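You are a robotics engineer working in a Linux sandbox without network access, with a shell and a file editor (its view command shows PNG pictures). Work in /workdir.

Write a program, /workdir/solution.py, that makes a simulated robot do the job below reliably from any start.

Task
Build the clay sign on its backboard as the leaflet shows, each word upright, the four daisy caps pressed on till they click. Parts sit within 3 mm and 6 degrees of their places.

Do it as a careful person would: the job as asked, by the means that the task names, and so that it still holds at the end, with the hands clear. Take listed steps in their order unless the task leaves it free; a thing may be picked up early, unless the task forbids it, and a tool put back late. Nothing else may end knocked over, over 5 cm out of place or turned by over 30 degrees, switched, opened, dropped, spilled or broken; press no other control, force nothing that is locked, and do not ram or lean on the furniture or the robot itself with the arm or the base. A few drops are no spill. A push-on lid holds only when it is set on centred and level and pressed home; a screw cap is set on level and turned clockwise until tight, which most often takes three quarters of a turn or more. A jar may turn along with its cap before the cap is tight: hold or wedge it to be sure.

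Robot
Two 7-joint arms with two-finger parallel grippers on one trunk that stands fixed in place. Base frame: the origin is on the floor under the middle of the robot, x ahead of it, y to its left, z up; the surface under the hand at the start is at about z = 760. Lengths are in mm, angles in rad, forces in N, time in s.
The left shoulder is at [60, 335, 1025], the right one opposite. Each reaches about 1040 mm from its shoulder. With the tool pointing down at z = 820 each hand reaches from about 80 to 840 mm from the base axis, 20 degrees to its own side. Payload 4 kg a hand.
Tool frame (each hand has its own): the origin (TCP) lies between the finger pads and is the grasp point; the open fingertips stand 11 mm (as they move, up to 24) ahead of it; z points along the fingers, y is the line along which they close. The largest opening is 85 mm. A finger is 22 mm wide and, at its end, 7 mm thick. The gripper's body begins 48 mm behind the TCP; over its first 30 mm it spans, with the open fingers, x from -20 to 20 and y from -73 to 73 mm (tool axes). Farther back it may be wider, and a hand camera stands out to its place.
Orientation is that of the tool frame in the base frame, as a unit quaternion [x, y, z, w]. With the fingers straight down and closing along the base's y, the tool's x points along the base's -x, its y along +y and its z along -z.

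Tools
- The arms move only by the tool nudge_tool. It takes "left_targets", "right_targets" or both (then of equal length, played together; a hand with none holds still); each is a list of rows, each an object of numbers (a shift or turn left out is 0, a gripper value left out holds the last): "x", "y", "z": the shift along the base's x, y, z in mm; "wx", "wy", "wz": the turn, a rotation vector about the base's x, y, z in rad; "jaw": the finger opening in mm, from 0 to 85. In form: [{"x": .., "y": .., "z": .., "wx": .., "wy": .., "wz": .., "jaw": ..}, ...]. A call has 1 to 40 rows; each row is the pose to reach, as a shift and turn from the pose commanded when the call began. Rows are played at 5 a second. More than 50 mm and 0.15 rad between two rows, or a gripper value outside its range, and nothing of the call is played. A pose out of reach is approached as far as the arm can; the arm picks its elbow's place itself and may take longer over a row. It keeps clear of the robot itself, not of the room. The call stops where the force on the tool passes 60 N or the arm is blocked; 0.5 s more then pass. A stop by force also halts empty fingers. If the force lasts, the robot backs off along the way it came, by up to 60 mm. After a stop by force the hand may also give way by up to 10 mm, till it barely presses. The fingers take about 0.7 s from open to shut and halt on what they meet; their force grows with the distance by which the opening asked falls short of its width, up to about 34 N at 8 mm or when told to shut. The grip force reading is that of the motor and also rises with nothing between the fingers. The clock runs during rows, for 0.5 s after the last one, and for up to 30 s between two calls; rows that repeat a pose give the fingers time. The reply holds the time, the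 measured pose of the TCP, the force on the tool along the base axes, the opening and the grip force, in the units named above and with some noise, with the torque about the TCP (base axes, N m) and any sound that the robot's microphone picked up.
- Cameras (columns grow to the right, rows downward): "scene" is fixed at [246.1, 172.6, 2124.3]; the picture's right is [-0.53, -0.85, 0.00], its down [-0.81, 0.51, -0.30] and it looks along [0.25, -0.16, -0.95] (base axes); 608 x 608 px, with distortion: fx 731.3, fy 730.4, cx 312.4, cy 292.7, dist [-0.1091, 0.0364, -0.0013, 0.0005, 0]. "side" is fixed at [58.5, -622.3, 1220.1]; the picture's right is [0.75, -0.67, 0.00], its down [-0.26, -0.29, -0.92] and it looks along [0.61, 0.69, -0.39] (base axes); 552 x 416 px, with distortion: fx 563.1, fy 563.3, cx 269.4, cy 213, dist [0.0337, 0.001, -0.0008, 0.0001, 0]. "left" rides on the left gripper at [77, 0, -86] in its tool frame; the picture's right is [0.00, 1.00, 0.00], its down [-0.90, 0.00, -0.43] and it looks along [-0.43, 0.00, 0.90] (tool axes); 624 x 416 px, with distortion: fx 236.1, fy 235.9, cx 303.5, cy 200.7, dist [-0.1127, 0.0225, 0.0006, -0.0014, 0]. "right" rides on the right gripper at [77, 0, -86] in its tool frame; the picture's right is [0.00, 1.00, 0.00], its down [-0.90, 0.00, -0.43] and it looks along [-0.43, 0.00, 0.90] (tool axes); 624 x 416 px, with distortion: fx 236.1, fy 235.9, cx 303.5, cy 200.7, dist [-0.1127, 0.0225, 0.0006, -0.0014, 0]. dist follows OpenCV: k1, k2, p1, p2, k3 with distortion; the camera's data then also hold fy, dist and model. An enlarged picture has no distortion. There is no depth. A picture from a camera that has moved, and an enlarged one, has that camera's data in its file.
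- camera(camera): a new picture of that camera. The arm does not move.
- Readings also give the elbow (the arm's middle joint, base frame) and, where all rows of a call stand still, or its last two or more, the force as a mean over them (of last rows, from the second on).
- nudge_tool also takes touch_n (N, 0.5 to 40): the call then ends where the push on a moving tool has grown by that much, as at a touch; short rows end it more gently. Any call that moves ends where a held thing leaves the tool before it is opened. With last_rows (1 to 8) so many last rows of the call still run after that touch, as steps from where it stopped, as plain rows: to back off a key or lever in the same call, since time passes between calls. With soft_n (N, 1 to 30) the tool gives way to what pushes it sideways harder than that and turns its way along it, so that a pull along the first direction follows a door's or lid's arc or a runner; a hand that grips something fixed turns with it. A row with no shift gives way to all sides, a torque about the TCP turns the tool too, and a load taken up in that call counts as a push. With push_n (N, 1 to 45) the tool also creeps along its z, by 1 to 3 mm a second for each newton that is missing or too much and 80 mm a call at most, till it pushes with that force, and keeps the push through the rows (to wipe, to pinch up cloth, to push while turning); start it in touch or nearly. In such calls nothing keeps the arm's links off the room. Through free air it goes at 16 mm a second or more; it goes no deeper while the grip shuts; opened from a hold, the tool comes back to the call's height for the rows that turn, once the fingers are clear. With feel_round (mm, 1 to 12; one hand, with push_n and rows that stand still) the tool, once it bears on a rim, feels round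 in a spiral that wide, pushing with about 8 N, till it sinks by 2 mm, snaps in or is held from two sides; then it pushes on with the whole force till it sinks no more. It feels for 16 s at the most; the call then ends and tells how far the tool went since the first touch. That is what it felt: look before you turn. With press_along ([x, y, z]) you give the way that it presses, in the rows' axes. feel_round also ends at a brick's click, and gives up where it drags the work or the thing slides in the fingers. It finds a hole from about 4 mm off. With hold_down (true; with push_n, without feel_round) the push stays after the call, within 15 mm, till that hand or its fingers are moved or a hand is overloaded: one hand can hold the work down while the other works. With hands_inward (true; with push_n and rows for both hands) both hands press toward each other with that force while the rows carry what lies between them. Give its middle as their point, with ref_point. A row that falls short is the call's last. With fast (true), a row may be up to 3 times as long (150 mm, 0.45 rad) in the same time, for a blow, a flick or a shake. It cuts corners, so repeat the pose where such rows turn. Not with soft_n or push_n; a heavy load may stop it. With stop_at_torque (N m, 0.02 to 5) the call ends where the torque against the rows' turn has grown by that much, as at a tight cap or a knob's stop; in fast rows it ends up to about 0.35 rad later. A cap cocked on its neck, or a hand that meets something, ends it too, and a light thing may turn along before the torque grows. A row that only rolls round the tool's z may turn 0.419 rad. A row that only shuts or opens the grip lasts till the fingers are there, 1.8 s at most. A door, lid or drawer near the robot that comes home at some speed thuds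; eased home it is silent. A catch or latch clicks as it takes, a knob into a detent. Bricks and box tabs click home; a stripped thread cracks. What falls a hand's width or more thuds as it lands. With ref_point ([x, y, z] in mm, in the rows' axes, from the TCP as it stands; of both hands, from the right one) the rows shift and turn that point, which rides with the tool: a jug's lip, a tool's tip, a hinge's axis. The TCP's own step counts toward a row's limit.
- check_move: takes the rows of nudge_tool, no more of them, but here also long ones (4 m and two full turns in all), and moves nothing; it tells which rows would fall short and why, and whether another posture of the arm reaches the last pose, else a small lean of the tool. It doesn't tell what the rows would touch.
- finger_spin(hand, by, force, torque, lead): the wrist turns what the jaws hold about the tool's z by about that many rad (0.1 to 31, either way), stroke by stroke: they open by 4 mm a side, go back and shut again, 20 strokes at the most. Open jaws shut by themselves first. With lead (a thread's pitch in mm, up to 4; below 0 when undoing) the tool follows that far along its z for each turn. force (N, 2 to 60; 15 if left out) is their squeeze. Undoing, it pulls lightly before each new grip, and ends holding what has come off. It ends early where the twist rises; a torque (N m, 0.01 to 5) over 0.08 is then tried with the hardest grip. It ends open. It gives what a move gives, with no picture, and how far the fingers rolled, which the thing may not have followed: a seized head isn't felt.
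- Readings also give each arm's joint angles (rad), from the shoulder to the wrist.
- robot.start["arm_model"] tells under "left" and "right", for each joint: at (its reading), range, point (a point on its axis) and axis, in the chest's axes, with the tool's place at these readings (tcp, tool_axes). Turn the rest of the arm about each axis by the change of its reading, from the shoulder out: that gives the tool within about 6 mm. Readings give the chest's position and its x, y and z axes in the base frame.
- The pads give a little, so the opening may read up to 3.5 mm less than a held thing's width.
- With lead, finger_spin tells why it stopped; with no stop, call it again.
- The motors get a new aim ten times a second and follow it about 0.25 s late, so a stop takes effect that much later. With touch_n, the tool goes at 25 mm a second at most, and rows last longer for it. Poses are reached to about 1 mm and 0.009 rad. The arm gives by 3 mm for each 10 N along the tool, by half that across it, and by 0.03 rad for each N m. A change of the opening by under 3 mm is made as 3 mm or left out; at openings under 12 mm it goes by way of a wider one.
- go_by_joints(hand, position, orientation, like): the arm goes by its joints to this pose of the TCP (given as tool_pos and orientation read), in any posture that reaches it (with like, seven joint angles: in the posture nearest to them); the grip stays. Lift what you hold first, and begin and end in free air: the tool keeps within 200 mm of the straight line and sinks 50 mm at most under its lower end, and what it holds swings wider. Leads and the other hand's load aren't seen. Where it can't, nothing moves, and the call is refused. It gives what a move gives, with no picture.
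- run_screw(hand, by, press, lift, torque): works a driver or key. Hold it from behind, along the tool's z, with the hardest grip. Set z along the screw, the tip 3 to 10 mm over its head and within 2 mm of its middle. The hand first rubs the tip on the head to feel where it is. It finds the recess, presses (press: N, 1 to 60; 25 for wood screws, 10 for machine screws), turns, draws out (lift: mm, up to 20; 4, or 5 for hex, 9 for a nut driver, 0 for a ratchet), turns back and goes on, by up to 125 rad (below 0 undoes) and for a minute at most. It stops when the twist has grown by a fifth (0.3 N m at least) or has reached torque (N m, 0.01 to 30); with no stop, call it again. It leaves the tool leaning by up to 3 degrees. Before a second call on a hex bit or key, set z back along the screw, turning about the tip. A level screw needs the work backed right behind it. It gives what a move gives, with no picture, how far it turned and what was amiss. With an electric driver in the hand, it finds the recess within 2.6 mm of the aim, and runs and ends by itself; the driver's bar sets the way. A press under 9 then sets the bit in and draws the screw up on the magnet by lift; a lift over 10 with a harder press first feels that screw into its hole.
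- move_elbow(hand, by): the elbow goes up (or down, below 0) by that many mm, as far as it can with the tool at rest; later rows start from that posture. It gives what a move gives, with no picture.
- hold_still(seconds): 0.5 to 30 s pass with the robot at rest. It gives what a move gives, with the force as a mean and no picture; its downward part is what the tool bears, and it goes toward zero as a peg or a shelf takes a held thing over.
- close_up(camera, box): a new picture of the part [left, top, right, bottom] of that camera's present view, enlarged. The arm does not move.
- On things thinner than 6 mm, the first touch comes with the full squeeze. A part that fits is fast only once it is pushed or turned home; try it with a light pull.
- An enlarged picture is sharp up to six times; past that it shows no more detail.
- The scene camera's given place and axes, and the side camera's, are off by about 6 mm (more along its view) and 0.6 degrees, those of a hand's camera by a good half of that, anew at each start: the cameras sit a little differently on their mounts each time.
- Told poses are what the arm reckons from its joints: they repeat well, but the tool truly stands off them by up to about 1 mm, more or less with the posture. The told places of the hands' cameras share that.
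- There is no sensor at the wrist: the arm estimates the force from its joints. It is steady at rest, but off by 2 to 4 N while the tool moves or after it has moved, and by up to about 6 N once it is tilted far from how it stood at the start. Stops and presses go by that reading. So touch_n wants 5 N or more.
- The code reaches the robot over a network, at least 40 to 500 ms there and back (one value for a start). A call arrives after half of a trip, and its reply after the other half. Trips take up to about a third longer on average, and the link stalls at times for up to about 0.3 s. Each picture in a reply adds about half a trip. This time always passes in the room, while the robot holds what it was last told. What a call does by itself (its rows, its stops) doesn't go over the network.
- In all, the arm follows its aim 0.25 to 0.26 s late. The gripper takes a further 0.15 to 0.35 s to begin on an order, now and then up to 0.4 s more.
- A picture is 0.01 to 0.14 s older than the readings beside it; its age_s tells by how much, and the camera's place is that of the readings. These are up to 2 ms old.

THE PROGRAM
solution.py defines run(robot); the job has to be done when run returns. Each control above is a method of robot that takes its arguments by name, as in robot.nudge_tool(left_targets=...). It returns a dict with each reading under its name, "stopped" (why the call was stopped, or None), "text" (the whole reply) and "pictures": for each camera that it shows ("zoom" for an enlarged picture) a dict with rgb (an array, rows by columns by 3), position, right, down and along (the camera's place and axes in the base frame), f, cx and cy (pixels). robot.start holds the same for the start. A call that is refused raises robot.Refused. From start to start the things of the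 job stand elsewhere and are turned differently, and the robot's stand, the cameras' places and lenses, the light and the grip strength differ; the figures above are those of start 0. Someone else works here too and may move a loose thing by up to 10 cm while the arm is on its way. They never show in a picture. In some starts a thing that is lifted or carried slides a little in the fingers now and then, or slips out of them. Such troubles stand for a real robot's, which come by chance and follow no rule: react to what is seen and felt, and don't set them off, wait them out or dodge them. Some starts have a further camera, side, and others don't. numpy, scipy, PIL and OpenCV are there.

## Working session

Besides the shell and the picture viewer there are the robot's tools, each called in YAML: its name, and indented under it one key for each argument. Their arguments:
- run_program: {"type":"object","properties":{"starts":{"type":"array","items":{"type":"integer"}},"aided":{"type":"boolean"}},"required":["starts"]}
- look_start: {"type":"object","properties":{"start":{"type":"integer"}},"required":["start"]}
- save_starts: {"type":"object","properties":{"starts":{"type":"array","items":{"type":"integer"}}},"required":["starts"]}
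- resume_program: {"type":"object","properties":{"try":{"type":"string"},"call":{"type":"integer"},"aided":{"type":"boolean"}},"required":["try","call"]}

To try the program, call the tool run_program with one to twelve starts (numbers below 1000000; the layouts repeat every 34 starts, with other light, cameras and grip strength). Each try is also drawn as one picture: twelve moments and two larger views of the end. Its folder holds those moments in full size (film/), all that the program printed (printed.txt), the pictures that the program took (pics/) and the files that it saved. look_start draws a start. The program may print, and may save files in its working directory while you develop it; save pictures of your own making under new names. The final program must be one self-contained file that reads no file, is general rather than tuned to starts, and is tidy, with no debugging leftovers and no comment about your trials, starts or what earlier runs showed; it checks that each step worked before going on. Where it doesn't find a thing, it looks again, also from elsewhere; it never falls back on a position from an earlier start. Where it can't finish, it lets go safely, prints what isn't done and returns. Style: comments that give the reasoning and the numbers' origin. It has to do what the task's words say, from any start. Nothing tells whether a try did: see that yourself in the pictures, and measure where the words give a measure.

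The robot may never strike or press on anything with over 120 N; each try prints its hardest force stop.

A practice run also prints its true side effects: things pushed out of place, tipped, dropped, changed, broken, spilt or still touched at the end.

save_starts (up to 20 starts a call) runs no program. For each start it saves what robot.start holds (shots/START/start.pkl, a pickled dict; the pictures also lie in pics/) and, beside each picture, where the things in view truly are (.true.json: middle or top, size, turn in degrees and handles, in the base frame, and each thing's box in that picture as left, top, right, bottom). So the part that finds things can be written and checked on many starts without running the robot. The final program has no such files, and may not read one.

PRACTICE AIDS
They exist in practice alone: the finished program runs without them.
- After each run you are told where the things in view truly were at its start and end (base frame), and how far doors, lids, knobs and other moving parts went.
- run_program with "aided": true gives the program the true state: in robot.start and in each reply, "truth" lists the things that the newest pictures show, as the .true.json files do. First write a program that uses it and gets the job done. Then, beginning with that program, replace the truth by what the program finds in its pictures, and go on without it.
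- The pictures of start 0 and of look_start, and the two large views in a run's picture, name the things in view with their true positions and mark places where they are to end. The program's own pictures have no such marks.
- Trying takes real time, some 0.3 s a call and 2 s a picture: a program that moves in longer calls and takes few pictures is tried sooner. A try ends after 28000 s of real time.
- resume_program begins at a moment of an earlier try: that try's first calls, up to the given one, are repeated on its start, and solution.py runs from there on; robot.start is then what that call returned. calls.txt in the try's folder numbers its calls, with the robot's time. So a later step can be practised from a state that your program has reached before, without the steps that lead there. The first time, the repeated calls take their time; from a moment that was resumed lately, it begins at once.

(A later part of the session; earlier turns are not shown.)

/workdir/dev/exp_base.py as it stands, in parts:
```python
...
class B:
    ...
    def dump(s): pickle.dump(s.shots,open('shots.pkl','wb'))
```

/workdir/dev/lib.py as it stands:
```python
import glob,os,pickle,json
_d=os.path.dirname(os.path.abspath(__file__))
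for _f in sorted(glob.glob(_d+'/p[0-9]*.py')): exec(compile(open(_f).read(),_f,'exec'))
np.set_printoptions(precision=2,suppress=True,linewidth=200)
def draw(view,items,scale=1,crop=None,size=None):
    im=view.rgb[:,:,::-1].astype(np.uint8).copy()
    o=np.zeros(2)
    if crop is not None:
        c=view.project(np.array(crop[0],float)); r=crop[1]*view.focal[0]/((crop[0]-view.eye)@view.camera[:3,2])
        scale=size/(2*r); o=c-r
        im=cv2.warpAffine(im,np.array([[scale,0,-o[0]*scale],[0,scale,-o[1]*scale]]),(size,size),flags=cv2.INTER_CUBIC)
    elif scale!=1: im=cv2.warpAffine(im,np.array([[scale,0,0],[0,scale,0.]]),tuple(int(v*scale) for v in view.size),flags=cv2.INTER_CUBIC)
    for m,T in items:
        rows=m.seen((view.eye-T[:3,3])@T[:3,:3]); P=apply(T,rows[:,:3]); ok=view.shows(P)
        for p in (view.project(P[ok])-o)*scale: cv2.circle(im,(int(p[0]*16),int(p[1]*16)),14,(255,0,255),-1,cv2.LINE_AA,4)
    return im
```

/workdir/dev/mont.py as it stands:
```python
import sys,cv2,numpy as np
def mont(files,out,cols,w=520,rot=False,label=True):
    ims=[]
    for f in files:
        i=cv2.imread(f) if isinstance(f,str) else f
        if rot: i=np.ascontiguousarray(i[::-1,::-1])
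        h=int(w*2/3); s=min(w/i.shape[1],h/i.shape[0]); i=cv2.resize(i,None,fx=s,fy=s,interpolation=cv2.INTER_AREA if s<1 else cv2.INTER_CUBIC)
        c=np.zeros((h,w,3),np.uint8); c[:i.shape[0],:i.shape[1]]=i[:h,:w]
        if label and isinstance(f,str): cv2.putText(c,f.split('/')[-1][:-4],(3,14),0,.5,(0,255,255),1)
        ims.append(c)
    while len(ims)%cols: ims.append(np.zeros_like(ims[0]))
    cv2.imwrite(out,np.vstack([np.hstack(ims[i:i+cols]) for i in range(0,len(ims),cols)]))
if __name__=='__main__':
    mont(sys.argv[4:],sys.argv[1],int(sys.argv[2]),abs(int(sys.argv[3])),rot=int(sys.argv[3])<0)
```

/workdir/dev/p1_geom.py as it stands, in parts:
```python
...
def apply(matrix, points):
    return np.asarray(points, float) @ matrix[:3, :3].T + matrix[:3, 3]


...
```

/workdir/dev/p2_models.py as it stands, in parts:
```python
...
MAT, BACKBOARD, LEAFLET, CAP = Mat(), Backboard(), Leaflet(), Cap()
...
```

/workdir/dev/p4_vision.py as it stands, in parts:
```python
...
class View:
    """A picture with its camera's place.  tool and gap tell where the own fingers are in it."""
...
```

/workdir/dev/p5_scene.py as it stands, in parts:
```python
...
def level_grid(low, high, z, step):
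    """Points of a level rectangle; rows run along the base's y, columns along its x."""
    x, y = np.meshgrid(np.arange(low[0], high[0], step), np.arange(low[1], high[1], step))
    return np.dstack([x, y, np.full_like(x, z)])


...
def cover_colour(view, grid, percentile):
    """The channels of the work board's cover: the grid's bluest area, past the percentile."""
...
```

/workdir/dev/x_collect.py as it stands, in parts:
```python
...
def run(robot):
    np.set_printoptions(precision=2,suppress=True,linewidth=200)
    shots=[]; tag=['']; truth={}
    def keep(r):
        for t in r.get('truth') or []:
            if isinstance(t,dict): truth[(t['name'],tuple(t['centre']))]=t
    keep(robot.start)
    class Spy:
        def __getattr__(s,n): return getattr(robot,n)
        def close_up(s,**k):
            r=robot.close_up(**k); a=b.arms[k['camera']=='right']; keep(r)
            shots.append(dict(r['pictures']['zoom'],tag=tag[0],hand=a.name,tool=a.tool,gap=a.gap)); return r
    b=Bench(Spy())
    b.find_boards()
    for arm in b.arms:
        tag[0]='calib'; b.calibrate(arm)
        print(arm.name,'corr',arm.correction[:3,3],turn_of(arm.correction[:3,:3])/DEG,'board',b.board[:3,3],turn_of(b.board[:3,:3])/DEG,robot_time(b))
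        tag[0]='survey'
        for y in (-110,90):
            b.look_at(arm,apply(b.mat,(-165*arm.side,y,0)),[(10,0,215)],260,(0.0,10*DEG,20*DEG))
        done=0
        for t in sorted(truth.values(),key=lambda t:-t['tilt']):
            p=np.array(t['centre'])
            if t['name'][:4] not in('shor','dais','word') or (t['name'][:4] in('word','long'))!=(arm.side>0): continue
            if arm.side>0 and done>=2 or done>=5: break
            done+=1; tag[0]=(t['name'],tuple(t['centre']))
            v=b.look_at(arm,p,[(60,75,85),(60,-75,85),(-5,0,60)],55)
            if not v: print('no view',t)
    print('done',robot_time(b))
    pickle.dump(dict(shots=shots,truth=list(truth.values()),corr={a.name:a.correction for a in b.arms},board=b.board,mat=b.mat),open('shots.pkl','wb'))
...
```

```bash
cd /workdir && cat > dev/z_spy.py <<'E'

# ---- dev harness: logs calls and keeps replies for offline replay
import pickle as _pickle, time as _time, traceback as _tb
_job_run = run
class _Spy:
    def __init__(s, robot):
        s._r = robot; s.start = robot.start; s.Refused = robot.Refused
        s.log = open('log.txt', 'w'); s.out = open('replies.pkl', 'wb'); s.n = 0
        _pickle.dump(('start', {}, robot.start), s.out)
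    def __getattr__(s, name):
        def call(**k):
            s.n += 1
            brief = {a: ((len(v), {q: round(w, 3) for q, w in v[-1].items()}) if a.endswith('_targets') else v) for a, v in k.items()}
            s.log.write('#%d %s %s\n' % (s.n, name, brief))
            try:
                r = getattr(s._r, name)(**k)
            except s.Refused as e:
                s.log.write('   REFUSED %s\n' % e); s.log.flush(); _pickle.dump((name, k, str(e)), s.out); raise
            _pickle.dump((name, k, r), s.out); s.out.flush()
            if name not in ('close_up', 'camera'):
                hand = k.get('hand') or ('left' if 'left_targets' in k else 'right')
                lines = [l for l in r['text'].split('\n') if not l.startswith(('left_', 'right_', 'chest', 'truth'))]
                s.log.write('   %s | %s\n' % (' '.join('%s' % r.get(hand + '_' + q) for q in ('tool_pos', 'contact_force', 'moment', 'finger_gap', 'gripper_force', 'joint angles')), ' / '.join(lines)))
            s.log.flush()
            return r
        return call
def run(robot):
    np.set_printoptions(precision=2, suppress=True, linewidth=200)
    spy = _Spy(robot)
    import builtins
    def note(*a):
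        spy.log.write('>> ' + ' '.join(str(x) for x in a) + '\n'); spy.log.flush()
    builtins.NOTE = note
    _job_run(spy)
E
sed -i "s/key=lambda t:-t\['tilt'\]/key=lambda t:-t.get('tilt',0)/; s/if isinstance(t,dict): truth/if isinstance(t,dict) and 'centre' in t: truth/" dev/x_collect.py
cat dev/p[0-9]*.py dev/x_collect.py dev/z_spy.py > solution.py
```

```text
(no output)
```

run_program:
  starts: [8,0,6,28,31]
  aided: true

```text
start 8: the program crashed; ended at 50 s after 29 calls; force stops 0; side effects: none; picture: runs/008_start8/film.png
truly, at the start (base frame, mm): long frame strip middle [693.0, -40.0, 773.0], turned -89.0 degrees; long frame strip middle [741.0, -45.0, 773.0], turned -91.0 degrees; short frame strip middle [506.0, -247.0, 773.0], turned 95.0 degrees; short frame strip middle [470.0, -186.0, 772.0], turned -80.0 degrees; short frame strip middle [475.0, -77.0, 773.0], turned 29.0 degrees; short frame strip middle [632.0, -309.0, 773.0], turned -62.0 degrees; word tile middle [682.0, 249.0, 777.0], turned -63.0 degrees; word tile middle [754.0, 116.0, 777.0], turned -9.0 degrees; word tile middle [528.0, 207.0, 777.0], turned 24.0 degrees; daisy cap middle [694.0, -351.0, 766.0], turned -38.0 degrees; daisy cap middle [481.0, -349.0, 770.0], turned -61.0 degrees; daisy cap middle [801.0, -68.0, 766.0], turned 46.0 degrees; daisy cap middle [801.0, -327.0, 766.0], turned 21.0 degrees; sign backboard middle [589.0, -40.0, 783.0], turned -90.0 degrees; sign work board middle [620.0, -40.0, 764.0], turned -90.0 degrees
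truly, at the end (base frame, mm): long frame strip middle [693.0, -40.0, 773.0], turned -89.0 degrees; long frame strip middle [741.0, -45.0, 773.0], turned -91.0 degrees; short frame strip middle [506.0, -247.0, 773.0], turned 95.0 degrees; short frame strip middle [470.0, -186.0, 772.0], turned -80.0 degrees; short frame strip middle [475.0, -77.0, 773.0], turned 29.0 degrees; short frame strip middle [632.0, -309.0, 773.0], turned -62.0 degrees; word tile middle [682.0, 249.0, 777.0], turned -63.0 degrees; word tile middle [754.0, 116.0, 777.0], turned -9.0 degrees; word tile middle [528.0, 207.0, 777.0], turned 24.0 degrees; daisy cap middle [694.0, -351.0, 766.0], turned -38.0 degrees; daisy cap middle [481.0, -349.0, 770.0], turned -61.0 degrees; daisy cap middle [801.0, -68.0, 766.0], turned 46.0 degrees; daisy cap middle [801.0, -327.0, 766.0], turned 21.0 degrees; sign backboard middle [589.0, -40.0, 783.0], turned -90.0 degrees; sign work board middle [620.0, -40.0, 764.0], turned -90.0 degrees; clay sign leaflet middle [905.0, 45.0, 893.0], turned -87.0 degrees
truly, parts that move: cat's head turns from -20 (shut) to 20 (open) degrees: -0 at the start, -0 to -0 on the way, -0 at the end
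left corr [ 0.17 -3.74 -6.48] [-0.13 -0.32  0.01] board [579.8  -39.72 780.8 ] [  0.05   0.04 -90.15] 22.8
Traceback (most recent call last):
  File "solution.py", line 1104, in run
    _job_run(spy)
    ~~~~~~~~^^^^^
  File "solution.py", line 1055, in run
    tag[0]='calib'; b.calibrate(arm)
                    ~~~~~~~~~~~^^^^^
  File "solution.py", line 1022, in calibrate
    views = self.look_at(arm, spot, [(20, -70, 110), (20, 70, 110)], 130, (40 * DEG,))
  File "solution.py", line 996, in look_at
    self.travel(arm, tool, jaw=WIDEST, rest=2)
    ~~~~~~~~~~~^^^^^^^^^^^^^^^^^^^^^^^^^^^^^^^
  File "solution.py", line 947, in travel
    raise Setback('the %s hand did not get through: %s' % (arm.name, reply['stopped']))
<run_path>.Setback: the right hand did not get through: None

start 0: the program ran to its end; ended at 124 s after 72 calls; force stops 0; side effects: none; picture: runs/008_start0/film.png
truly, at the start (base frame, mm): long frame strip middle [693.0, 60.0, 773.0], turned -89.0 degrees; long frame strip middle [741.0, 55.0, 773.0], turned -91.0 degrees; short frame strip middle [458.0, -193.0, 764.0], turned -10.0 degrees; short frame strip middle [512.0, -241.0, 772.0], turned -59.0 degrees; short frame strip middle [611.0, -257.0, 767.0], turned -85.0 degrees; short frame strip middle [580.0, -175.0, 773.0], turned 167.0 degrees; word tile middle [602.0, 330.0, 777.0], turned 100.0 degrees; word tile middle [727.0, 269.0, 777.0], turned 144.0 degrees; word tile middle [518.0, 299.0, 777.0], turned 83.0 degrees; daisy cap middle [509.0, -120.0, 775.0], turned -153.0 degrees; daisy cap middle [631.0, -202.0, 775.0], turned -52.0 degrees; daisy cap middle [724.0, -148.0, 775.0], turned -104.0 degrees; daisy cap middle [796.0, -229.0, 766.0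], turned 80.0 degrees; sign backboard middle [589.0, 60.0, 783.0], turned -90.0 degrees; sign work board middle [620.0, 60.0, 764.0], turned -90.0 degrees
truly, at the end (base frame, mm): long frame strip middle [693.0, 60.0, 773.0], turned -89.0 degrees; long frame strip middle [741.0, 55.0, 773.0], turned -91.0 degrees; short frame strip middle [458.0, -193.0, 764.0], turned -10.0 degrees; short frame strip middle [512.0, -241.0, 772.0], turned -59.0 degrees; short frame strip middle [559.0, -310.0, 767.0], turned 95.0 degrees; short frame strip middle [580.0, -175.0, 773.0], turned 167.0 degrees; word tile middle [602.0, 330.0, 777.0], turned 100.0 degrees; word tile middle [727.0, 269.0, 777.0], turned 144.0 degrees; word tile middle [518.0, 299.0, 777.0], turned 83.0 degrees; daisy cap middle [509.0, -120.0, 775.0], turned -153.0 degrees; daisy cap middle [631.0, -202.0, 775.0], turned -52.0 degrees; daisy cap middle [724.0, -148.0, 775.0], turned -104.0 degrees; daisy cap middle [796.0, -229.0, 766.0], turned 80.0 degrees; sign backboard middle [589.0, 60.0, 783.0], turned -90.0 degrees; sign work board middle [620.0, 60.0, 764.0], turned -90.0 degrees; burnt clay offcut middle [940.0, -276.0, 764.0], turned -38.0 degrees
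truly, parts that move: cat's head turns from -20 (shut) to 20 (open) degrees: -0 at the start, -0 to -0 on the way, -0 at the end
left corr [-1.33 -3.47  2.84] [-0.01  0.08  0.11] board [579.53  60.55 780.53] [  0.03   0.02 -90.05] 26.2
right corr [-0.93 -0.1  -2.11] [-0.59 -0.25 -0.08] board [579.77  59.93 780.83] [ -0.    -0.   -90.08] 76.7
done 123.7

start 6: the program ran to its end; ended at 103 s after 66 calls; force stops 0; side effects: none; picture: runs/008_start6/film.png
truly, at the start (base frame, mm): long frame strip middle [593.0, 10.0, 773.0], turned -89.0 degrees; long frame strip middle [641.0, 5.0, 773.0], turned -91.0 degrees; short frame strip middle [367.0, 50.0, 772.0], turned 73.0 degrees; short frame strip middle [434.0, -308.0, 764.0], turned -90.0 degrees; short frame strip middle [377.0, 7.0, 773.0], turned -109.0 degrees; short frame strip middle [582.0, -180.0, 773.0], turned -140.0 degrees; word tile middle [526.0, 242.0, 777.0], turned 10.0 degrees; word tile middle [621.0, 231.0, 777.0], turned 91.0 degrees; word tile middle [394.0, 247.0, 777.0], turned -3.0 degrees; daisy cap middle [650.0, -266.0, 775.0], turned -162.0 degrees; daisy cap middle [518.0, -157.0, 775.0], turned -77.0 degrees; daisy cap middle [679.0, -182.0, 769.0], turned 94.0 degrees; daisy cap middle [567.0, -282.0, 775.0], turned -163.0 degrees; sign backboard middle [489.0, 10.0, 783.0], turned -90.0 degrees; sign work board middle [520.0, 10.0, 764.0], turned -90.0 degrees; clay sign leaflet middle [810.0, 37.0, 893.0], turned -89.0 degrees
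truly, at the end (base frame, mm): long frame strip middle [593.0, 10.0, 773.0], turned -89.0 degrees; long frame strip middle [641.0, 5.0, 773.0], turned -91.0 degrees; short frame strip middle [367.0, 50.0, 772.0], turned 73.0 degrees; short frame strip middle [434.0, -308.0, 764.0], turned -90.0 degrees; short frame strip middle [377.0, 7.0, 773.0], turned -109.0 degrees; short frame strip middle [582.0, -180.0, 773.0], turned -140.0 degrees; word tile middle [526.0, 242.0, 777.0], turned 10.0 degrees; word tile middle [621.0, 231.0, 777.0], turned 91.0 degrees; word tile middle [394.0, 247.0, 777.0], turned -3.0 degrees; daisy cap middle [650.0, -266.0, 775.0], turned -162.0 degrees; daisy cap middle [518.0, -157.0, 775.0], turned -77.0 degrees; daisy cap middle [679.0, -182.0, 769.0], turned 94.0 degrees; daisy cap middle [567.0, -282.0, 775.0], turned -163.0 degrees; sign work board middle [520.0, 10.0, 764.0], turned -90.0 degrees; sign backboard middle [489.0, 10.0, 783.0], turned -90.0 degrees; burnt clay offcut middle [840.0, -326.0, 764.0], turned -38.0 degrees
truly, parts that move: cat's head turns from -20 (shut) to 20 (open) degrees: -0 at the start, -0 to -0 on the way, -0 at the end
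left corr [-1.87  0.59 -4.46] [-0.3  -0.02 -0.06] board [479.45   9.95 780.72] [  0.02   0.02 -90.14] 23.7
right corr [-2.16  0.92 -3.77] [-0.28  0.04  0.36] board [479.44   9.7  780.84] [ -0.02  -0.01 -89.91] 68.5
no view {'name': 'daisy cap', 'centre': [679.0, -182.0, 769.0], 'size': [18.0, 18.0, 13.0], 'yaw': 94.0, 'tilt': 87, 'foot_top_z': [760.0, 778.0]}
done 103.0

start 28: the program ran to its end; ended at 112 s after 66 calls; force stops 0; side effects: none; picture: runs/008_start28/film.png
truly, at the start (base frame, mm): long frame strip middle [643.0, -40.0, 773.0], turned -89.0 degrees; long frame strip middle [691.0, -45.0, 773.0], turned -91.0 degrees; short frame strip middle [430.0, -276.0, 773.0], turned -176.0 degrees; short frame strip middle [580.0, -285.0, 773.0], turned 72.0 degrees; short frame strip middle [619.0, -345.0, 771.0], turned 156.0 degrees; short frame strip middle [462.0, -351.0, 770.0], turned -28.0 degrees; word tile middle [526.0, 242.0, 777.0], turned -159.0 degrees; word tile middle [684.0, 146.0, 777.0], turned 62.0 degrees; word tile middle [622.0, 255.0, 777.0], turned 23.0 degrees; daisy cap middle [574.0, -244.0, 775.0], turned 81.0 degrees; daisy cap middle [728.0, -295.0, 770.0], turned 111.0 degrees; daisy cap middle [728.0, -82.0, 770.0], turned 90.0 degrees; daisy cap middle [668.0, -317.0, 775.0], turned -67.0 degrees; sign backboard middle [539.0, -40.0, 783.0], turned -90.0 degrees; sign work board middle [570.0, -40.0, 764.0], turned -90.0 degrees
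truly, at the end (base frame, mm): long frame strip middle [643.0, -40.0, 773.0], turned -89.0 degrees; long frame strip middle [691.0, -45.0, 773.0], turned -91.0 degrees; short frame strip middle [430.0, -276.0, 773.0], turned -176.0 degrees; short frame strip middle [580.0, -285.0, 773.0], turned 72.0 degrees; short frame strip middle [619.0, -345.0, 771.0], turned 156.0 degrees; short frame strip middle [462.0, -351.0, 770.0], turned -28.0 degrees; word tile middle [526.0, 242.0, 777.0], turned -159.0 degrees; word tile middle [684.0, 146.0, 777.0], turned 62.0 degrees; word tile middle [622.0, 255.0, 777.0], turned 23.0 degrees; daisy cap middle [574.0, -244.0, 775.0], turned 81.0 degrees; daisy cap middle [728.0, -295.0, 770.0], turned 111.0 degrees; daisy cap middle [728.0, -82.0, 770.0], turned 90.0 degrees; daisy cap middle [668.0, -317.0, 775.0], turned -67.0 degrees; sign backboard middle [539.0, -40.0, 783.0], turned -90.0 degrees; sign work board middle [570.0, -40.0, 764.0], turned -90.0 degrees
left corr [-0.02 -0.67 -1.76] [-0.59 -0.01  0.34] board [530.04 -40.85 781.44] [  0.01   0.01 -90.06] 24.5
right corr [ 2.23 -1.14  6.28] [-0.32 -0.11 -0.03] board [530.29 -40.85 780.94] [ -0.03  -0.03 -90.03] 73.0
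no view {'name': 'daisy cap', 'centre': [728.0, -82.0, 770.0], 'size': [18.0, 18.0, 13.0], 'yaw': 90.0, 'tilt': 30, 'foot_top_z': [760.0, 780.0]}
done 111.1

start 31: the program ran to its end; ended at 111 s after 72 calls; force stops 0; side effects: none; picture: runs/008_start31/film.png
truly, at the start (base frame, mm): long frame strip middle [593.0, 60.0, 773.0], turned -89.0 degrees; long frame strip middle [641.0, 55.0, 773.0], turned -91.0 degrees; short frame strip middle [366.0, 155.0, 770.0], turned -10.0 degrees; short frame strip middle [367.0, -250.0, 770.0], turned 143.0 degrees; short frame strip middle [366.0, 38.0, 772.0], turned 99.0 degrees; short frame strip middle [598.0, -186.0, 773.0], turned 120.0 degrees; word tile middle [609.0, 354.0, 777.0], turned 96.0 degrees; word tile middle [612.0, 250.0, 777.0], turned -95.0 degrees; word tile middle [433.0, 319.0, 777.0], turned -15.0 degrees; daisy cap middle [553.0, -272.0, 766.0], turned -156.0 degrees; daisy cap middle [333.0, 4.0, 766.0], turned -118.0 degrees; daisy cap middle [613.0, -143.0, 775.0], turned -99.0 degrees; daisy cap middle [503.0, -267.0, 766.0], turned 131.0 degrees; sign backboard middle [489.0, 60.0, 783.0], turned -90.0 degrees; sign work board middle [520.0, 60.0, 764.0], turned -90.0 degrees; clay sign leaflet middle [824.0, 47.0, 893.0], turned -90.0 degrees
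truly, at the end (base frame, mm): long frame strip middle [593.0, 60.0, 773.0], turned -89.0 degrees; long frame strip middle [641.0, 55.0, 773.0], turned -91.0 degrees; short frame strip middle [366.0, 155.0, 770.0], turned -10.0 degrees; short frame strip middle [367.0, -249.0, 770.0], turned 142.0 degrees; short frame strip middle [366.0, 38.0, 772.0], turned 99.0 degrees; short frame strip middle [598.0, -186.0, 773.0], turned 120.0 degrees; word tile middle [609.0, 354.0, 777.0], turned 96.0 degrees; word tile middle [612.0, 250.0, 777.0], turned -95.0 degrees; word tile middle [433.0, 319.0, 777.0], turned -15.0 degrees; daisy cap middle [553.0, -272.0, 766.0], turned -156.0 degrees; daisy cap middle [333.0, 4.0, 766.0], turned -118.0 degrees; daisy cap middle [613.0, -143.0, 775.0], turned -99.0 degrees; daisy cap middle [503.0, -267.0, 766.0], turned 131.0 degrees; sign backboard middle [489.0, 60.0, 783.0], turned -90.0 degrees; sign work board middle [520.0, 60.0, 764.0], turned -90.0 degrees; clay bead middle [445.0, -42.0, 459.0], turned -90.0 degrees
truly, parts that move: cat's head turns from -20 (shut) to 20 (open) degrees: -0 at the start, -0 to -0 on the way, -0 at the end
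left corr [ 2.17 -4.7   6.09] [-0.48  0.14  0.23] board [480.19  60.25 780.72] [  0.02   0.02 -90.01] 23.2
right corr [ 0.29 -3.75  1.68] [-0.4  -0.25  0.11] board [480.53  59.48 781.05] [ -0.     0.   -90.11] 67.2
done 110.3
```

```bash
cd /workdir; tail -12 runs/008_start8/log.txt | cut -c1-900
```

```text
   [749.6, 215.6, 858.0] [0.3, 0.4, 1.1] [-0.04, -0.1, -0.07] 85.3 0.1 [0.194, 1.0, 0.11, 0.853, -0.126, 1.155, 0.644] | clock: 39.2 / left joints allow a turn about the tool's z of: [2.618, -4.014]
#23 close_up {'camera': 'left', 'box': [332, 44, 479, 197]}
#24 nudge_tool {'left_targets': (6, {'x': -100.932, 'y': -110.61, 'z': -8.834, 'wx': 0.0, 'wy': 0.0, 'wz': 0.0, 'jaw': 85.0})}
   [648.2, 105.2, 848.9] [0.8, -0.5, 1.6] [0.1, 0.04, -0.1] 85.3 0.0 [0.443, 0.834, 0.148, 1.246, -0.129, 0.932, 0.463] | clock: 41.2 / left joints allow a turn about the tool's z of: [3.142, -4.014]
#25 close_up {'camera': 'left', 'box': [136, 43, 276, 196]}
#26 nudge_tool {'left_targets': (5, {'x': 101.087, 'y': 10.436, 'z': -12.143, 'wx': 0.0, 'wy': 0.0, 'wz': 0.0, 'jaw': 85.0})}
   [750.1, 115.4, 836.6] [-0.6, 0.0, 0.0] [0.03, -0.17, -0.02] 85.3 0.0 [0.342, 1.094, 0.14, 0.716, -0.136, 1.197, 0.497] | clock: 42.9 / left joints allow a turn about the tool's z of: [2.793, -3.84]
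#27 close_up {'camera': 'left', 'box': [232, 144, 380, 282]}
#28 nudge_tool {'left_targets': (13, {'x': -389.678, 'y': 324.851, 'z': 192.758, 'wx': 0.042, 'wy': 0.133, 'wz': 0.0})}
   [360.6, 440.4, 1029.8] [0.1, -0.9, 0.1] [0.38, -0.26, 0.08] 85.3 0.0 [-0.117, 0.051, 0.253, 1.864, -0.014, 1.227, 1.121] | clock: 47.1 / left joints allow a turn about the tool's z of: [1.92, -4.189]
#29 nudge_tool {'right_targets': (14, {'x': 258.853, 'y': 390.095, 'z': -139.269, 'wx': -0.0, 'wy': -0.0, 'wz': 0.756, 'jaw': 85.0})}
   [552.6, -147.7, 924.3] [-0.7, -0.6, 1.6] [-0.02, -0.03, 0.06] 85.3 0.1 [0.955, 1.393, 2.037, 1.436, -1.44, 2.047, -3.067] | clock: 49.8 / right hand out of reach, approached as far as the arm can: row 10 (row 10: joint 6, 7 at its end (1 is at the shoulder); short by 42.0 mm and 0.052 rad) / right joints allow a turn about the tool's z of: [0.0, -6.283]
```

```bash
cd /workdir && grep -A1 right_targets runs/008_start8/log.txt | cut -c1-420; echo; grep -A1 right_targets runs/008_start28/log.txt | grep -v '^--' | cut -c1-300 | head -24; python3 - <<'E'
import pickle,numpy as np
s=pickle.load(open('shots/8/start.pkl','rb'))
print(s['right_tool_pos'],s['right_joint angles'],s['left_joint angles'])
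for k,v in s['arm_model']['right'].items(): print(k,np.round(v,3).tolist())
for i in range(36):
    s=pickle.load(open(f'shots/{i}/start.pkl','rb')); print(i,s['left_tool_pos'],s['left_joint angles'],s['right_tool_pos'],s['right_joint angles'],s['chest position'])
E
```

```text
#1 nudge_tool {'right_targets': (9, {'x': -116.9, 'y': -101.9, 'z': -58.3, 'wx': 0.001, 'wy': 0.002, 'wz': -1.047})}
   [360.1, -439.9, 1029.6] [-0.1, 0.4, 1.3] [-0.04, 0.0, 0.01] 85.3 0.0 [0.764, 0.775, 2.023, 1.885, -0.681, 1.637, -2.843] | clock: 4.3 / right joints allow a turn about the tool's z of: [0.524, -6.283]
--
#29 nudge_tool {'right_targets': (14, {'x': 258.853, 'y': 390.095, 'z': -139.269, 'wx': -0.0, 'wy': -0.0, 'wz': 0.756, 'jaw': 85.0})}
   [552.6, -147.7, 924.3] [-0.7, -0.6, 1.6] [-0.02, -0.03, 0.06] 85.3 0.1 [0.955, 1.393, 2.037, 1.436, -1.44, 2.047, -3.067] | clock: 49.8 / right hand out of reach, approached as far as the arm can: row 10 (row 10: joint 6, 7 at its end (1 is at the shoulder); short by 42.0 mm and 0.052 rad) / right joints allow a turn about the tool's z of: [0.0, -6.283]

#1 nudge_tool {'right_targets': (9, {'x': -118.8, 'y': -182.1, 'z': 21.0, 'wx': 0.001, 'wy': 0.002, 'wz': -1.045})}
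   [360.0, -439.7, 1030.4] [-0.5, 1.8, -0.5] [-0.33, 0.0, 0.02] 85.2 0.1 [-1.403, 0.194, -1.213, 1.831, 0.194, 1.246, 2.229] | clock: 4.4 / right joints allow a turn about the tool's z of: [5.411, -1.92]
#29 nudge_tool {'right_targets': (14, {'x': 207.222, 'y': 390.203, 'z': -138.581, 'wx': -0.0, 'wy': 0.0, 'wz': 0.788, 'jaw': 85.0})}
   [567.1, -49.0, 891.5] [-1.4, 0.7, -0.5] [-0.04, -0.1, 0.01] 85.2 0.0 [0.096, 0.956, -0.939, 1.194, 0.747, 1.333, 1.908] | clock: 54.9 / right joints allow a turn about the tool's z of: [5.934, -1.222]
#31 nudge_tool {'right_targets': (6, {'x': -35.829, 'y': -135.338, 'z': 0.0, 'wx': 0.0, 'wy': 0.0, 'wz': 0.0, 'jaw': 85.0})}
   [531.3, -184.7, 891.8] [1.1, 1.1, 0.6] [-0.07, 0.22, 0.12] 85.2 0.2 [-0.251, 0.813, -0.993, 1.552, 0.719, 1.178, 2.002] | clock: 57.3 / right joints allow a turn about the tool's z of: [6.283, -1.396]
#33 nudge_tool {'right_targets': (15, {'x': -6.538, 'y': 53.453, 'z': -20.0, 'wx': 0.0, 'wy': 0.0, 'wz': -1.571, 'jaw': 85.0})}
   [525.1, -131.7, 871.4] [-0.3, -0.4, 1.7] [0.08, -0.1, 0.12] 85.2 0.1 [0.056, 0.719, -0.578, 1.538, 0.433, 1.018, 0.564] | clock: 61.4 / right joints allow a turn about the tool's z of: [4.712, -2.967]
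#35 nudge_tool {'right_targets': (15, {'x': -14.215, 'y': 24.452, 'z': 0.0, 'wx': 0.0, 'wy': 0.0, 'wz': -1.571, 'jaw': 85.0})}
   [510.8, -106.4, 871.7] [0.6, 0.3, 0.1] [-0.15, 0.18, 0.09] 85.2 0.1 [0.349, 0.639, -0.169, 1.562, 0.119, 0.948, -0.812] | clock: 65.5 / right joints allow a turn about the tool's z of: [3.142, -4.538]
#37 nudge_tool {'right_targets': (15, {'x': 19.604, 'y': -5.124, 'z': -53.93, 'wx': 0.0, 'wy': 0.0, 'wz': 1.571, 'jaw': 0.0})}
   [530.5, -111.5, 817.6] [-1.0, -0.6, 0.7] [0.1, -0.18, 0.05] 0.0 29.7 [0.117, 0.822, -0.548, 1.534, 0.496, 0.932, 0.485] | clock: 69.8 / right joints allow a turn about the tool's z of: [4.712, -2.967]
#38 nudge_tool {'right_targets': (16, {'x': 0.0, 'y': 0.0, 'z': -24.0, 'wx': 0.0, 'wy': 0.0, 'wz': 0.0}), 'touch_n': 6}
   [530.8, -111.3, 805.0] [0.5, -0.5, 0.2] [0.14, 0.16, 0.12] 0.0 27.7 [0.122, 0.838, -0.536, 1.55, 0.508, 0.897, 0.475] | clock: 73.0 / right joints allow a turn about the tool's z of: [4.712, -2.967] / stopped in row 13 (right hand): the force on the tool changed by as much as was asked; the comma
#39 nudge_tool {'right_targets': (17, {'x': -60.864, 'y': -96.357, 'z': 178.936, 'wx': 0.0, 'wy': 0.0, 'wz': 1.787, 'jaw': 85.0})}
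   [469.4, -208.6, 984.1] [-0.6, 1.4, -0.3] [-0.15, -0.02, 0.09] 85.2 0.1 [-0.456, 0.639, -1.236, 1.628, 0.623, 1.323, 2.225] | clock: 77.3 / right joints allow a turn about the tool's z of: [5.934, -1.396]
#41 nudge_tool {'right_targets': (7, {'x': 199.909, 'y': -1.262, 'z': -0.001, 'wx': 0.0, 'wy': 0.0, 'wz': -0.098, 'jaw': 85.0})}
   [669.5, -209.9, 984.1] [-1.1, -0.5, -1.1] [0.06, -0.07, 0.09] 85.2 0.2 [-0.101, 0.974, -0.993, 0.787, 0.771, 1.648, 2.466] | clock: 79.9 / right joints allow a turn about the tool's z of: [5.934, -0.698]
#43 nudge_tool {'right_targets': (18, {'x': -45.267, 'y': -112.494, 'z': -142.828, 'wx': 0.133, 'wy': -0.09, 'wz': -1.829, 'jaw': 85.0})}
   [624.3, -322.4, 841.0] [0.7, 0.9, 0.4] [-0.32, 0.15, 0.17] 85.2 0.2 [-0.344, 0.812, -0.62, 1.508, 0.592, 0.866, 0.71] | clock: 84.7 / right joints allow a turn about the tool's z of: [4.887, -2.618]
#45 nudge_tool {'right_targets': (6, {'x': 136.673, 'y': -58.917, 'z': 18.687, 'wx': -0.0, 'wy': -0.0, 'wz': 0.0, 'jaw': 85.0})}
   [760.0, -381.1, 859.1] [-0.6, 1.3, -0.6] [-0.36, -0.02, 0.03] 85.2 0.0 [-0.276, 1.084, -0.607, 0.803, 0.555, 1.237, 1.011] | clock: 87.0 / right joints allow a turn about the tool's z of: [4.538, -2.094]
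#47 nudge_tool {'right_targets': (6, {'x': -39.647, 'y': 89.437, 'z': -30.067, 'wx': 0.0, 'wy': -0.0, 'wz': -0.0, 'jaw': 85.0})}
   [721.8, -291.8, 830.0] [0.1, 1.2, 1.2] [-0.2, 0.03, 0.15] 85.2 0.1 [-0.195, 1.018, -0.602, 1.075, 0.593, 1.066, 0.78] | clock: 89.4 / right joints allow a turn about the tool's z of: [4.538, -2.443]
[476.9, -338.1, 1088.3] [0.833, 0.454, 1.344, 1.461, -0.443, 1.571, -2.655] [0.264, 0.386, -0.412, 1.393, 0.154, 1.396, 2.468]
at [0.832, 0.454, 1.344, 1.46, -0.443, 1.57, -2.655]
range [[-3.054, 3.054], [-2.199, 2.199], [-3.054, 3.054], [0.035, 2.531], [-3.054, 3.054], [-2.042, 2.042], [-3.054, 3.054]]
point [[60.0, -330.0, -128.4], [64.0, -333.6, 0.0], [130.8, -269.6, 189.0], [195.7, -196.3, 375.4], [382.6, -288.7, 372.8], [476.3, -338.1, 372.9], [476.7, -337.9, 205.5]]
axis [[0.0, 0.0, 1.0], [-0.74, 0.673, 0.0], [-0.295, -0.324, -0.899], [0.423, 0.799, -0.428], [-0.884, 0.468, -0.001], [0.468, 0.884, 0.001], [-0.002, 0.0, 1.0]]Traceback (most recent call last):
  File "<stdin>", line 4, in <module>
    return _wrapfunc(a, 'round', decimals=decimals, out=out)
    return _wrapit(obj, method, *args, **kwds)
    result = getattr(arr, method)(*args, **kwds)
numpy._core._exceptions._UFuncOutputCastingError: Cannot cast ufunc 'multiply' output from dtype('float64') to dtype('bool') with casting rule 'same_kind'
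```

```bash
cd /workdir && python3 - <<'E'
import pickle,numpy as np
s=pickle.load(open('shots/8/start.pkl','rb'))
print({k:v for k,v in s['arm_model']['right'].items() if k not in('at','range','point','axis')})
for i in range(36):
    s=pickle.load(open(f'shots/{i}/start.pkl','rb')); print(i,np.round(s['left_tool_pos']),np.round(s['left_joint angles'],1),np.round(s['right_tool_pos']),np.round(s['right_joint angles'],1),round(s['chest position'][2]))
E
```

```text
{'slides': [False, False, False, False, False, False, False], 'tcp': [476.9, -337.9, 63.4], 'tool_axes': [[-1.0, 0.0001, -0.0016], [0.0001, 1.0, 0.0], [0.0017, 0.0, -1.0]]}
0 [ 427.  170. 1114.] [ 0.   0.2 -0.5  1.4  0.1  1.5  2.6] [ 415. -198. 1106.] [-0.5  0.4 -1.3  1.5  0.4  1.6  2.4] 1025
1 [ 442.  126. 1066.] [ 0.1  0.4 -0.6  1.4  0.2  1.4  2.5] [ 502. -210. 1017.] [-0.3  0.6 -1.   1.5  0.5  1.4  2.5] 1025
2 [ 490.  235. 1044.] [-0.5  0.6 -1.2  1.4  0.6  1.5  2.4] [ 431. -160. 1086.] [-0.1  0.3 -0.8  1.4  0.2  1.5  2.5] 1025
3 [ 425.  175. 1075.] [-0.2  0.3 -0.8  1.5  0.2  1.4  2.5] [ 430. -162. 1068.] [-0.1  0.3 -0.8  1.5  0.2  1.4  2.5] 1025
4 [ 376.    8. 1030.] [ 0.5  0.4 -0.4  1.5  0.1  1.3  2.2] [ 471. -414. 1057.] [ 0.5  0.4  1.   1.5 -0.3  1.4 -2.6] 1025
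5 [ 450.   94. 1056.] [ 0.3  0.4 -0.4  1.4  0.2  1.4  2.5] [ 447. -310. 1081.] [-0.8  0.6 -1.5  1.5  0.6  1.6  2.5] 1025
6 [ 455.   67. 1109.] [ 0.4  0.4 -0.3  1.2  0.1  1.6  2.5] [ 455. -297. 1039.] [-0.8  0.7 -1.5  1.6  0.7  1.5  2.4] 1025
7 [ 448.  105. 1045.] [ 0.2  0.4 -0.4  1.4  0.2  1.4  2.5] [ 396. -233. 1109.] [-0.7  0.3 -1.3  1.5  0.3  1.5  2.5] 1025
8 [ 449.   96. 1052.] [ 0.3  0.4 -0.4  1.4  0.2  1.4  2.5] [ 477. -338. 1088.] [ 0.8  0.5  1.3  1.5 -0.4  1.6 -2.7] 1025
9 [ 376.    2. 1050.] [ 0.6  0.4 -0.4  1.4  0.1  1.4  2.2] [ 446. -441. 1107.] [ 0.5  0.3  1.1  1.4 -0.3  1.6 -2.5] 1025
10 [ 431.  158. 1074.] [-0.1  0.3 -0.7  1.5  0.2  1.4  2.5] [ 462. -285. 1065.] [-0.7  0.6 -1.4  1.5  0.6  1.5  2.4] 1025
11 [ 375.   36. 1033.] [ 0.7  0.3 -0.1  1.5  0.   1.3  2.4] [ 480. -403. 1040.] [ 0.5  0.4  1.   1.6 -0.3  1.4 -2.6] 1025
12 [ 521.  154. 1023.] [-0.   0.5 -0.7  1.3  0.3  1.4  2.5] [ 437. -321. 1080.] [-0.9  0.6 -1.6  1.5  0.6  1.6  2.5] 1025
13 [ 408.  212. 1107.] [-0.   0.1 -0.4  1.5  0.1  1.5  2.8] [ 495. -223. 1059.] [-0.4  0.5 -1.1  1.4  0.5  1.5  2.5] 1025
14 [ 412.  203. 1105.] [ 0.   0.2 -0.4  1.5  0.1  1.5  2.7] [ 446. -110. 1048.] [ 0.1  0.4 -0.6  1.4  0.2  1.4  2.4] 1025
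15 [ 452.   85. 1028.] [ 0.2  0.4 -0.5  1.4  0.2  1.3  2.4] [ 484. -360. 1057.] [ 0.6  0.4  1.   1.5 -0.3  1.4 -2.7] 1025
16 [ 514.  176. 1039.] [-0.1  0.5 -0.8  1.3  0.4  1.4  2.5] [ 521. -155. 1010.] [-0.   0.6 -0.7  1.3  0.3  1.4  2.5] 1025
17 [ 435.  149. 1076.] [-0.   0.3 -0.6  1.5  0.2  1.4  2.5] [ 410. -207. 1088.] [-0.5  0.3 -1.1  1.5  0.3  1.5  2.5] 1025
18 [ 539.   67. 1086.] [ 0.3  0.6 -0.4  0.9  0.2  1.6  2.5] [ 423. -342. 1107.] [ 2.1 -0.6  1.3  1.6  0.6  1.7  2.5] 1025
19 [ 514.  287. 1007.] [-0.4  0.5 -0.8  1.5  0.4  1.3  2.7] [ 500. -214. 1048.] [-0.3  0.5 -0.9  1.4  0.4  1.4  2.5] 1025
20 [ 414.  201. 1090.] [-0.5  0.3 -1.2  1.5  0.3  1.5  2.5] [ 517. -170. 1042.] [-0.1  0.5 -0.8  1.3  0.4  1.4  2.5] 1025
21 [ 425.  175. 1090.] [-0.1  0.3 -0.6  1.5  0.1  1.5  2.6] [ 437. -143. 1089.] [ 0.1  0.3 -0.6  1.4  0.2  1.5  2.5] 1025
22 [ 376.   24. 1111.] [ 0.8  0.3  0.1  1.3 -0.   1.6  2.4] [ 488. -405. 1076.] [ 0.6  0.5  1.3  1.4 -0.5  1.5 -2.5] 1025
23 [ 508.  194. 1043.] [-0.2  0.5 -0.8  1.4  0.3  1.4  2.6] [ 432. -157. 1085.] [-0.1  0.3 -0.7  1.4  0.2  1.5  2.5] 1025
24 [ 450.   95. 1055.] [ 0.3  0.4 -0.4  1.4  0.1  1.4  2.5] [ 455. -298. 1049.] [-0.8  0.6 -1.4  1.6  0.6  1.5  2.5] 1025
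25 [ 451.   85. 1101.] [ 0.3  0.4 -0.4  1.2  0.1  1.6  2.5] [ 436. -324. 1107.] [-0.9  0.5 -1.5  1.5  0.5  1.6  2.6] 1025
26 [ 432.  156. 1098.] [-0.3  0.4 -1.1  1.4  0.3  1.5  2.4] [ 492. -230. 1052.] [-0.5  0.6 -1.2  1.4  0.5  1.5  2.4] 1025
27 [ 452.  302. 1099.] [-0.7  0.4 -1.2  1.4  0.4  1.5  2.7] [ 528. -129. 1023.] [ 0.1  0.6 -0.6  1.3  0.3  1.4  2.5] 1025
28 [ 453.   77. 1071.] [ 0.3  0.4 -0.4  1.3  0.1  1.5  2.4] [ 479. -258. 1009.] [-0.6  0.6 -1.2  1.6  0.6  1.4  2.4] 1025
29 [ 448.  103. 1091.] [ 0.3  0.4 -0.4  1.3  0.1  1.5  2.5] [ 478. -387. 1029.] [ 0.6  0.4  1.1  1.6 -0.4  1.4 -2.6] 1025
30 [ 501.  209. 1014.] [-0.3  0.5 -0.9  1.5  0.4  1.3  2.5] [ 498. -220. 1020.] [-0.4  0.6 -1.   1.5  0.5  1.4  2.5] 1025
31 [ 516.  169. 1029.] [-0.1  0.6 -0.8  1.3  0.4  1.4  2.5] [ 487. -243. 1027.] [-0.5  0.5 -1.1  1.5  0.5  1.4  2.5] 1025
32 [ 446.  111. 1084.] [ 0.2  0.4 -0.4  1.3  0.1  1.5  2.5] [ 480. -254. 1058.] [-0.6  0.6 -1.3  1.5  0.6  1.5  2.4] 1025
33 [ 536.   89. 1018.] [ 0.2  0.6 -0.5  1.2  0.3  1.4  2.5] [ 454. -298. 1061.] [-0.8  0.6 -1.5  1.5  0.6  1.5  2.4] 1025
34 [ 437.  145. 1084.] [ 0.1  0.3 -0.5  1.4  0.2  1.5  2.5] [ 428. -168. 1100.] [-0.2  0.3 -0.8  1.4  0.2  1.5  2.5] 1025
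35 [ 518.  163. 1032.] [-0.   0.5 -0.6  1.3  0.3  1.4  2.6] [ 476. -262. 1039.] [-0.6  0.6 -1.3  1.5  0.6  1.5  2.5] 1025
```

```bash
cd /workdir && python3 dev/mont.py /tmp/a.png 3 600 shots/6/pics/*scene.png shots/3/pics/*scene.png shots/33/pics/*scene.png start0/pics/000_side.png shots/31/pics/*left.png shots/31/pics/*right.png; python3 - <<'E'
import json,glob
seen={}
for s in (0,6,31,3,33,9):
    th={}
    for f in glob.glob(f'shots/{s}/pics/*.true.json'):
        for t in json.load(open(f))['things']:
            if 'centre' in t: th[(t['name'],tuple(t['centre']))]=t
            else: seen[t['name']]=t
    wb=[t for t in th.values() if t['name']=='sign work board'][0]['centre']
    for t in th.values():
        if t['name'][:4] not in('long','shor','dais','word','sign'): print(s,t['name'],[a-b for a,b in zip(t['centre'][:2],wb)],t['size'],t['foot_top_z'])
print(seen)
E
```

```text
6 clay sign leaflet [290.0, 27.0] [420.0, 193.0, 265.0] [760.0, 1025.0]
31 clay sign leaflet [304.0, -13.0] [420.0, 193.0, 265.0] [760.0, 1025.0]
{}
```

View /tmp/a.png

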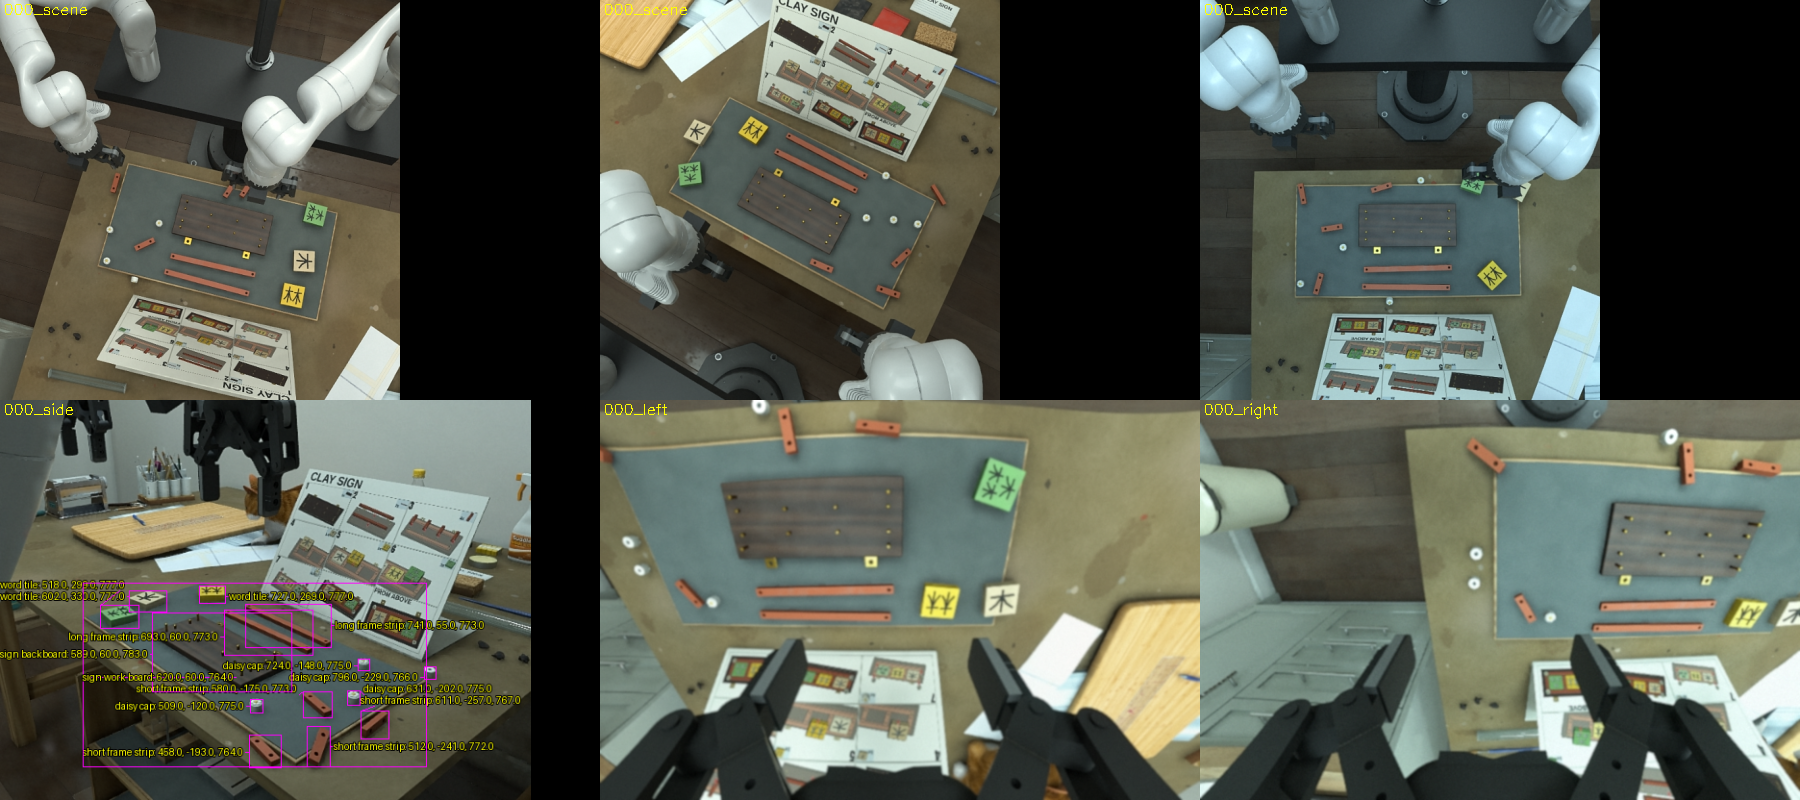

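```bash
cd /workdir && cat >> dev/lib.py <<'E'
def load(path):
    d=pickle.load(open(path,'rb')); groups={}
    for s in d['shots']:
        v=View(s,s['tool'],s['gap'],d['corr'][s['hand']]); v.hand=s['hand']
        mat=d['mat']; corners = apply(mat, [-MAT.half * (1, 1, 0), MAT.half * (1, 1, 0)])
        v.cover=cover_colour(v,level_grid(corners.min(0) + 8, corners.max(0) - 8, mat[2, 3], 3.0),60)
        groups.setdefault(s['tag'],[]).append(v)
    d['groups']=groups; d['T']={(t['name'],tuple(t['centre'])):t for t in d['truth']}
    return d
def sets(): return sorted(glob.glob('/workdir/runs/00[6-9]*/shots.pkl'))
def grid_image(ims,cols,out):
    ims=list(ims)
    while len(ims)%cols: ims.append(np.zeros_like(ims[0]))
    cv2.imwrite(out,np.vstack([np.hstack(ims[i:i+cols]) for i in range(0,len(ims),cols)]))
E
cat > /tmp/c1.py <<'E'
import sys; sys.path.insert(0,'/workdir/dev')
from lib import *
ims=[]
for f in sets():
    d=load(f)
    for tag,vs in d['groups'].items():
        if tag[0]=='daisy cap':
            print(f[14:27],tag,d['T'][tag]['tilt'])
            for v in vs: ims.append(draw(v,[],crop=(np.array(tag[1]),17),size=200))
grid_image(ims,9,'/tmp/a.png')
E
python3 /tmp/c1.py
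```

```text
006_start1/sh ('daisy cap', (844.0, -190.0, 769.0)) 150
006_start18/s ('daisy cap', (667.0, -354.0, 769.0)) 90
007_start33/s ('daisy cap', (827.0, -138.0, 770.0)) 34
008_start0/sh ('daisy cap', (796.0, -229.0, 766.0)) 180
008_start28/s ('daisy cap', (728.0, -295.0, 770.0)) 29
008_start31/s ('daisy cap', (553.0, -272.0, 766.0)) 180
008_start31/s ('daisy cap', (333.0, 4.0, 766.0)) 180
008_start31/s ('daisy cap', (503.0, -267.0, 766.0)) 180
```

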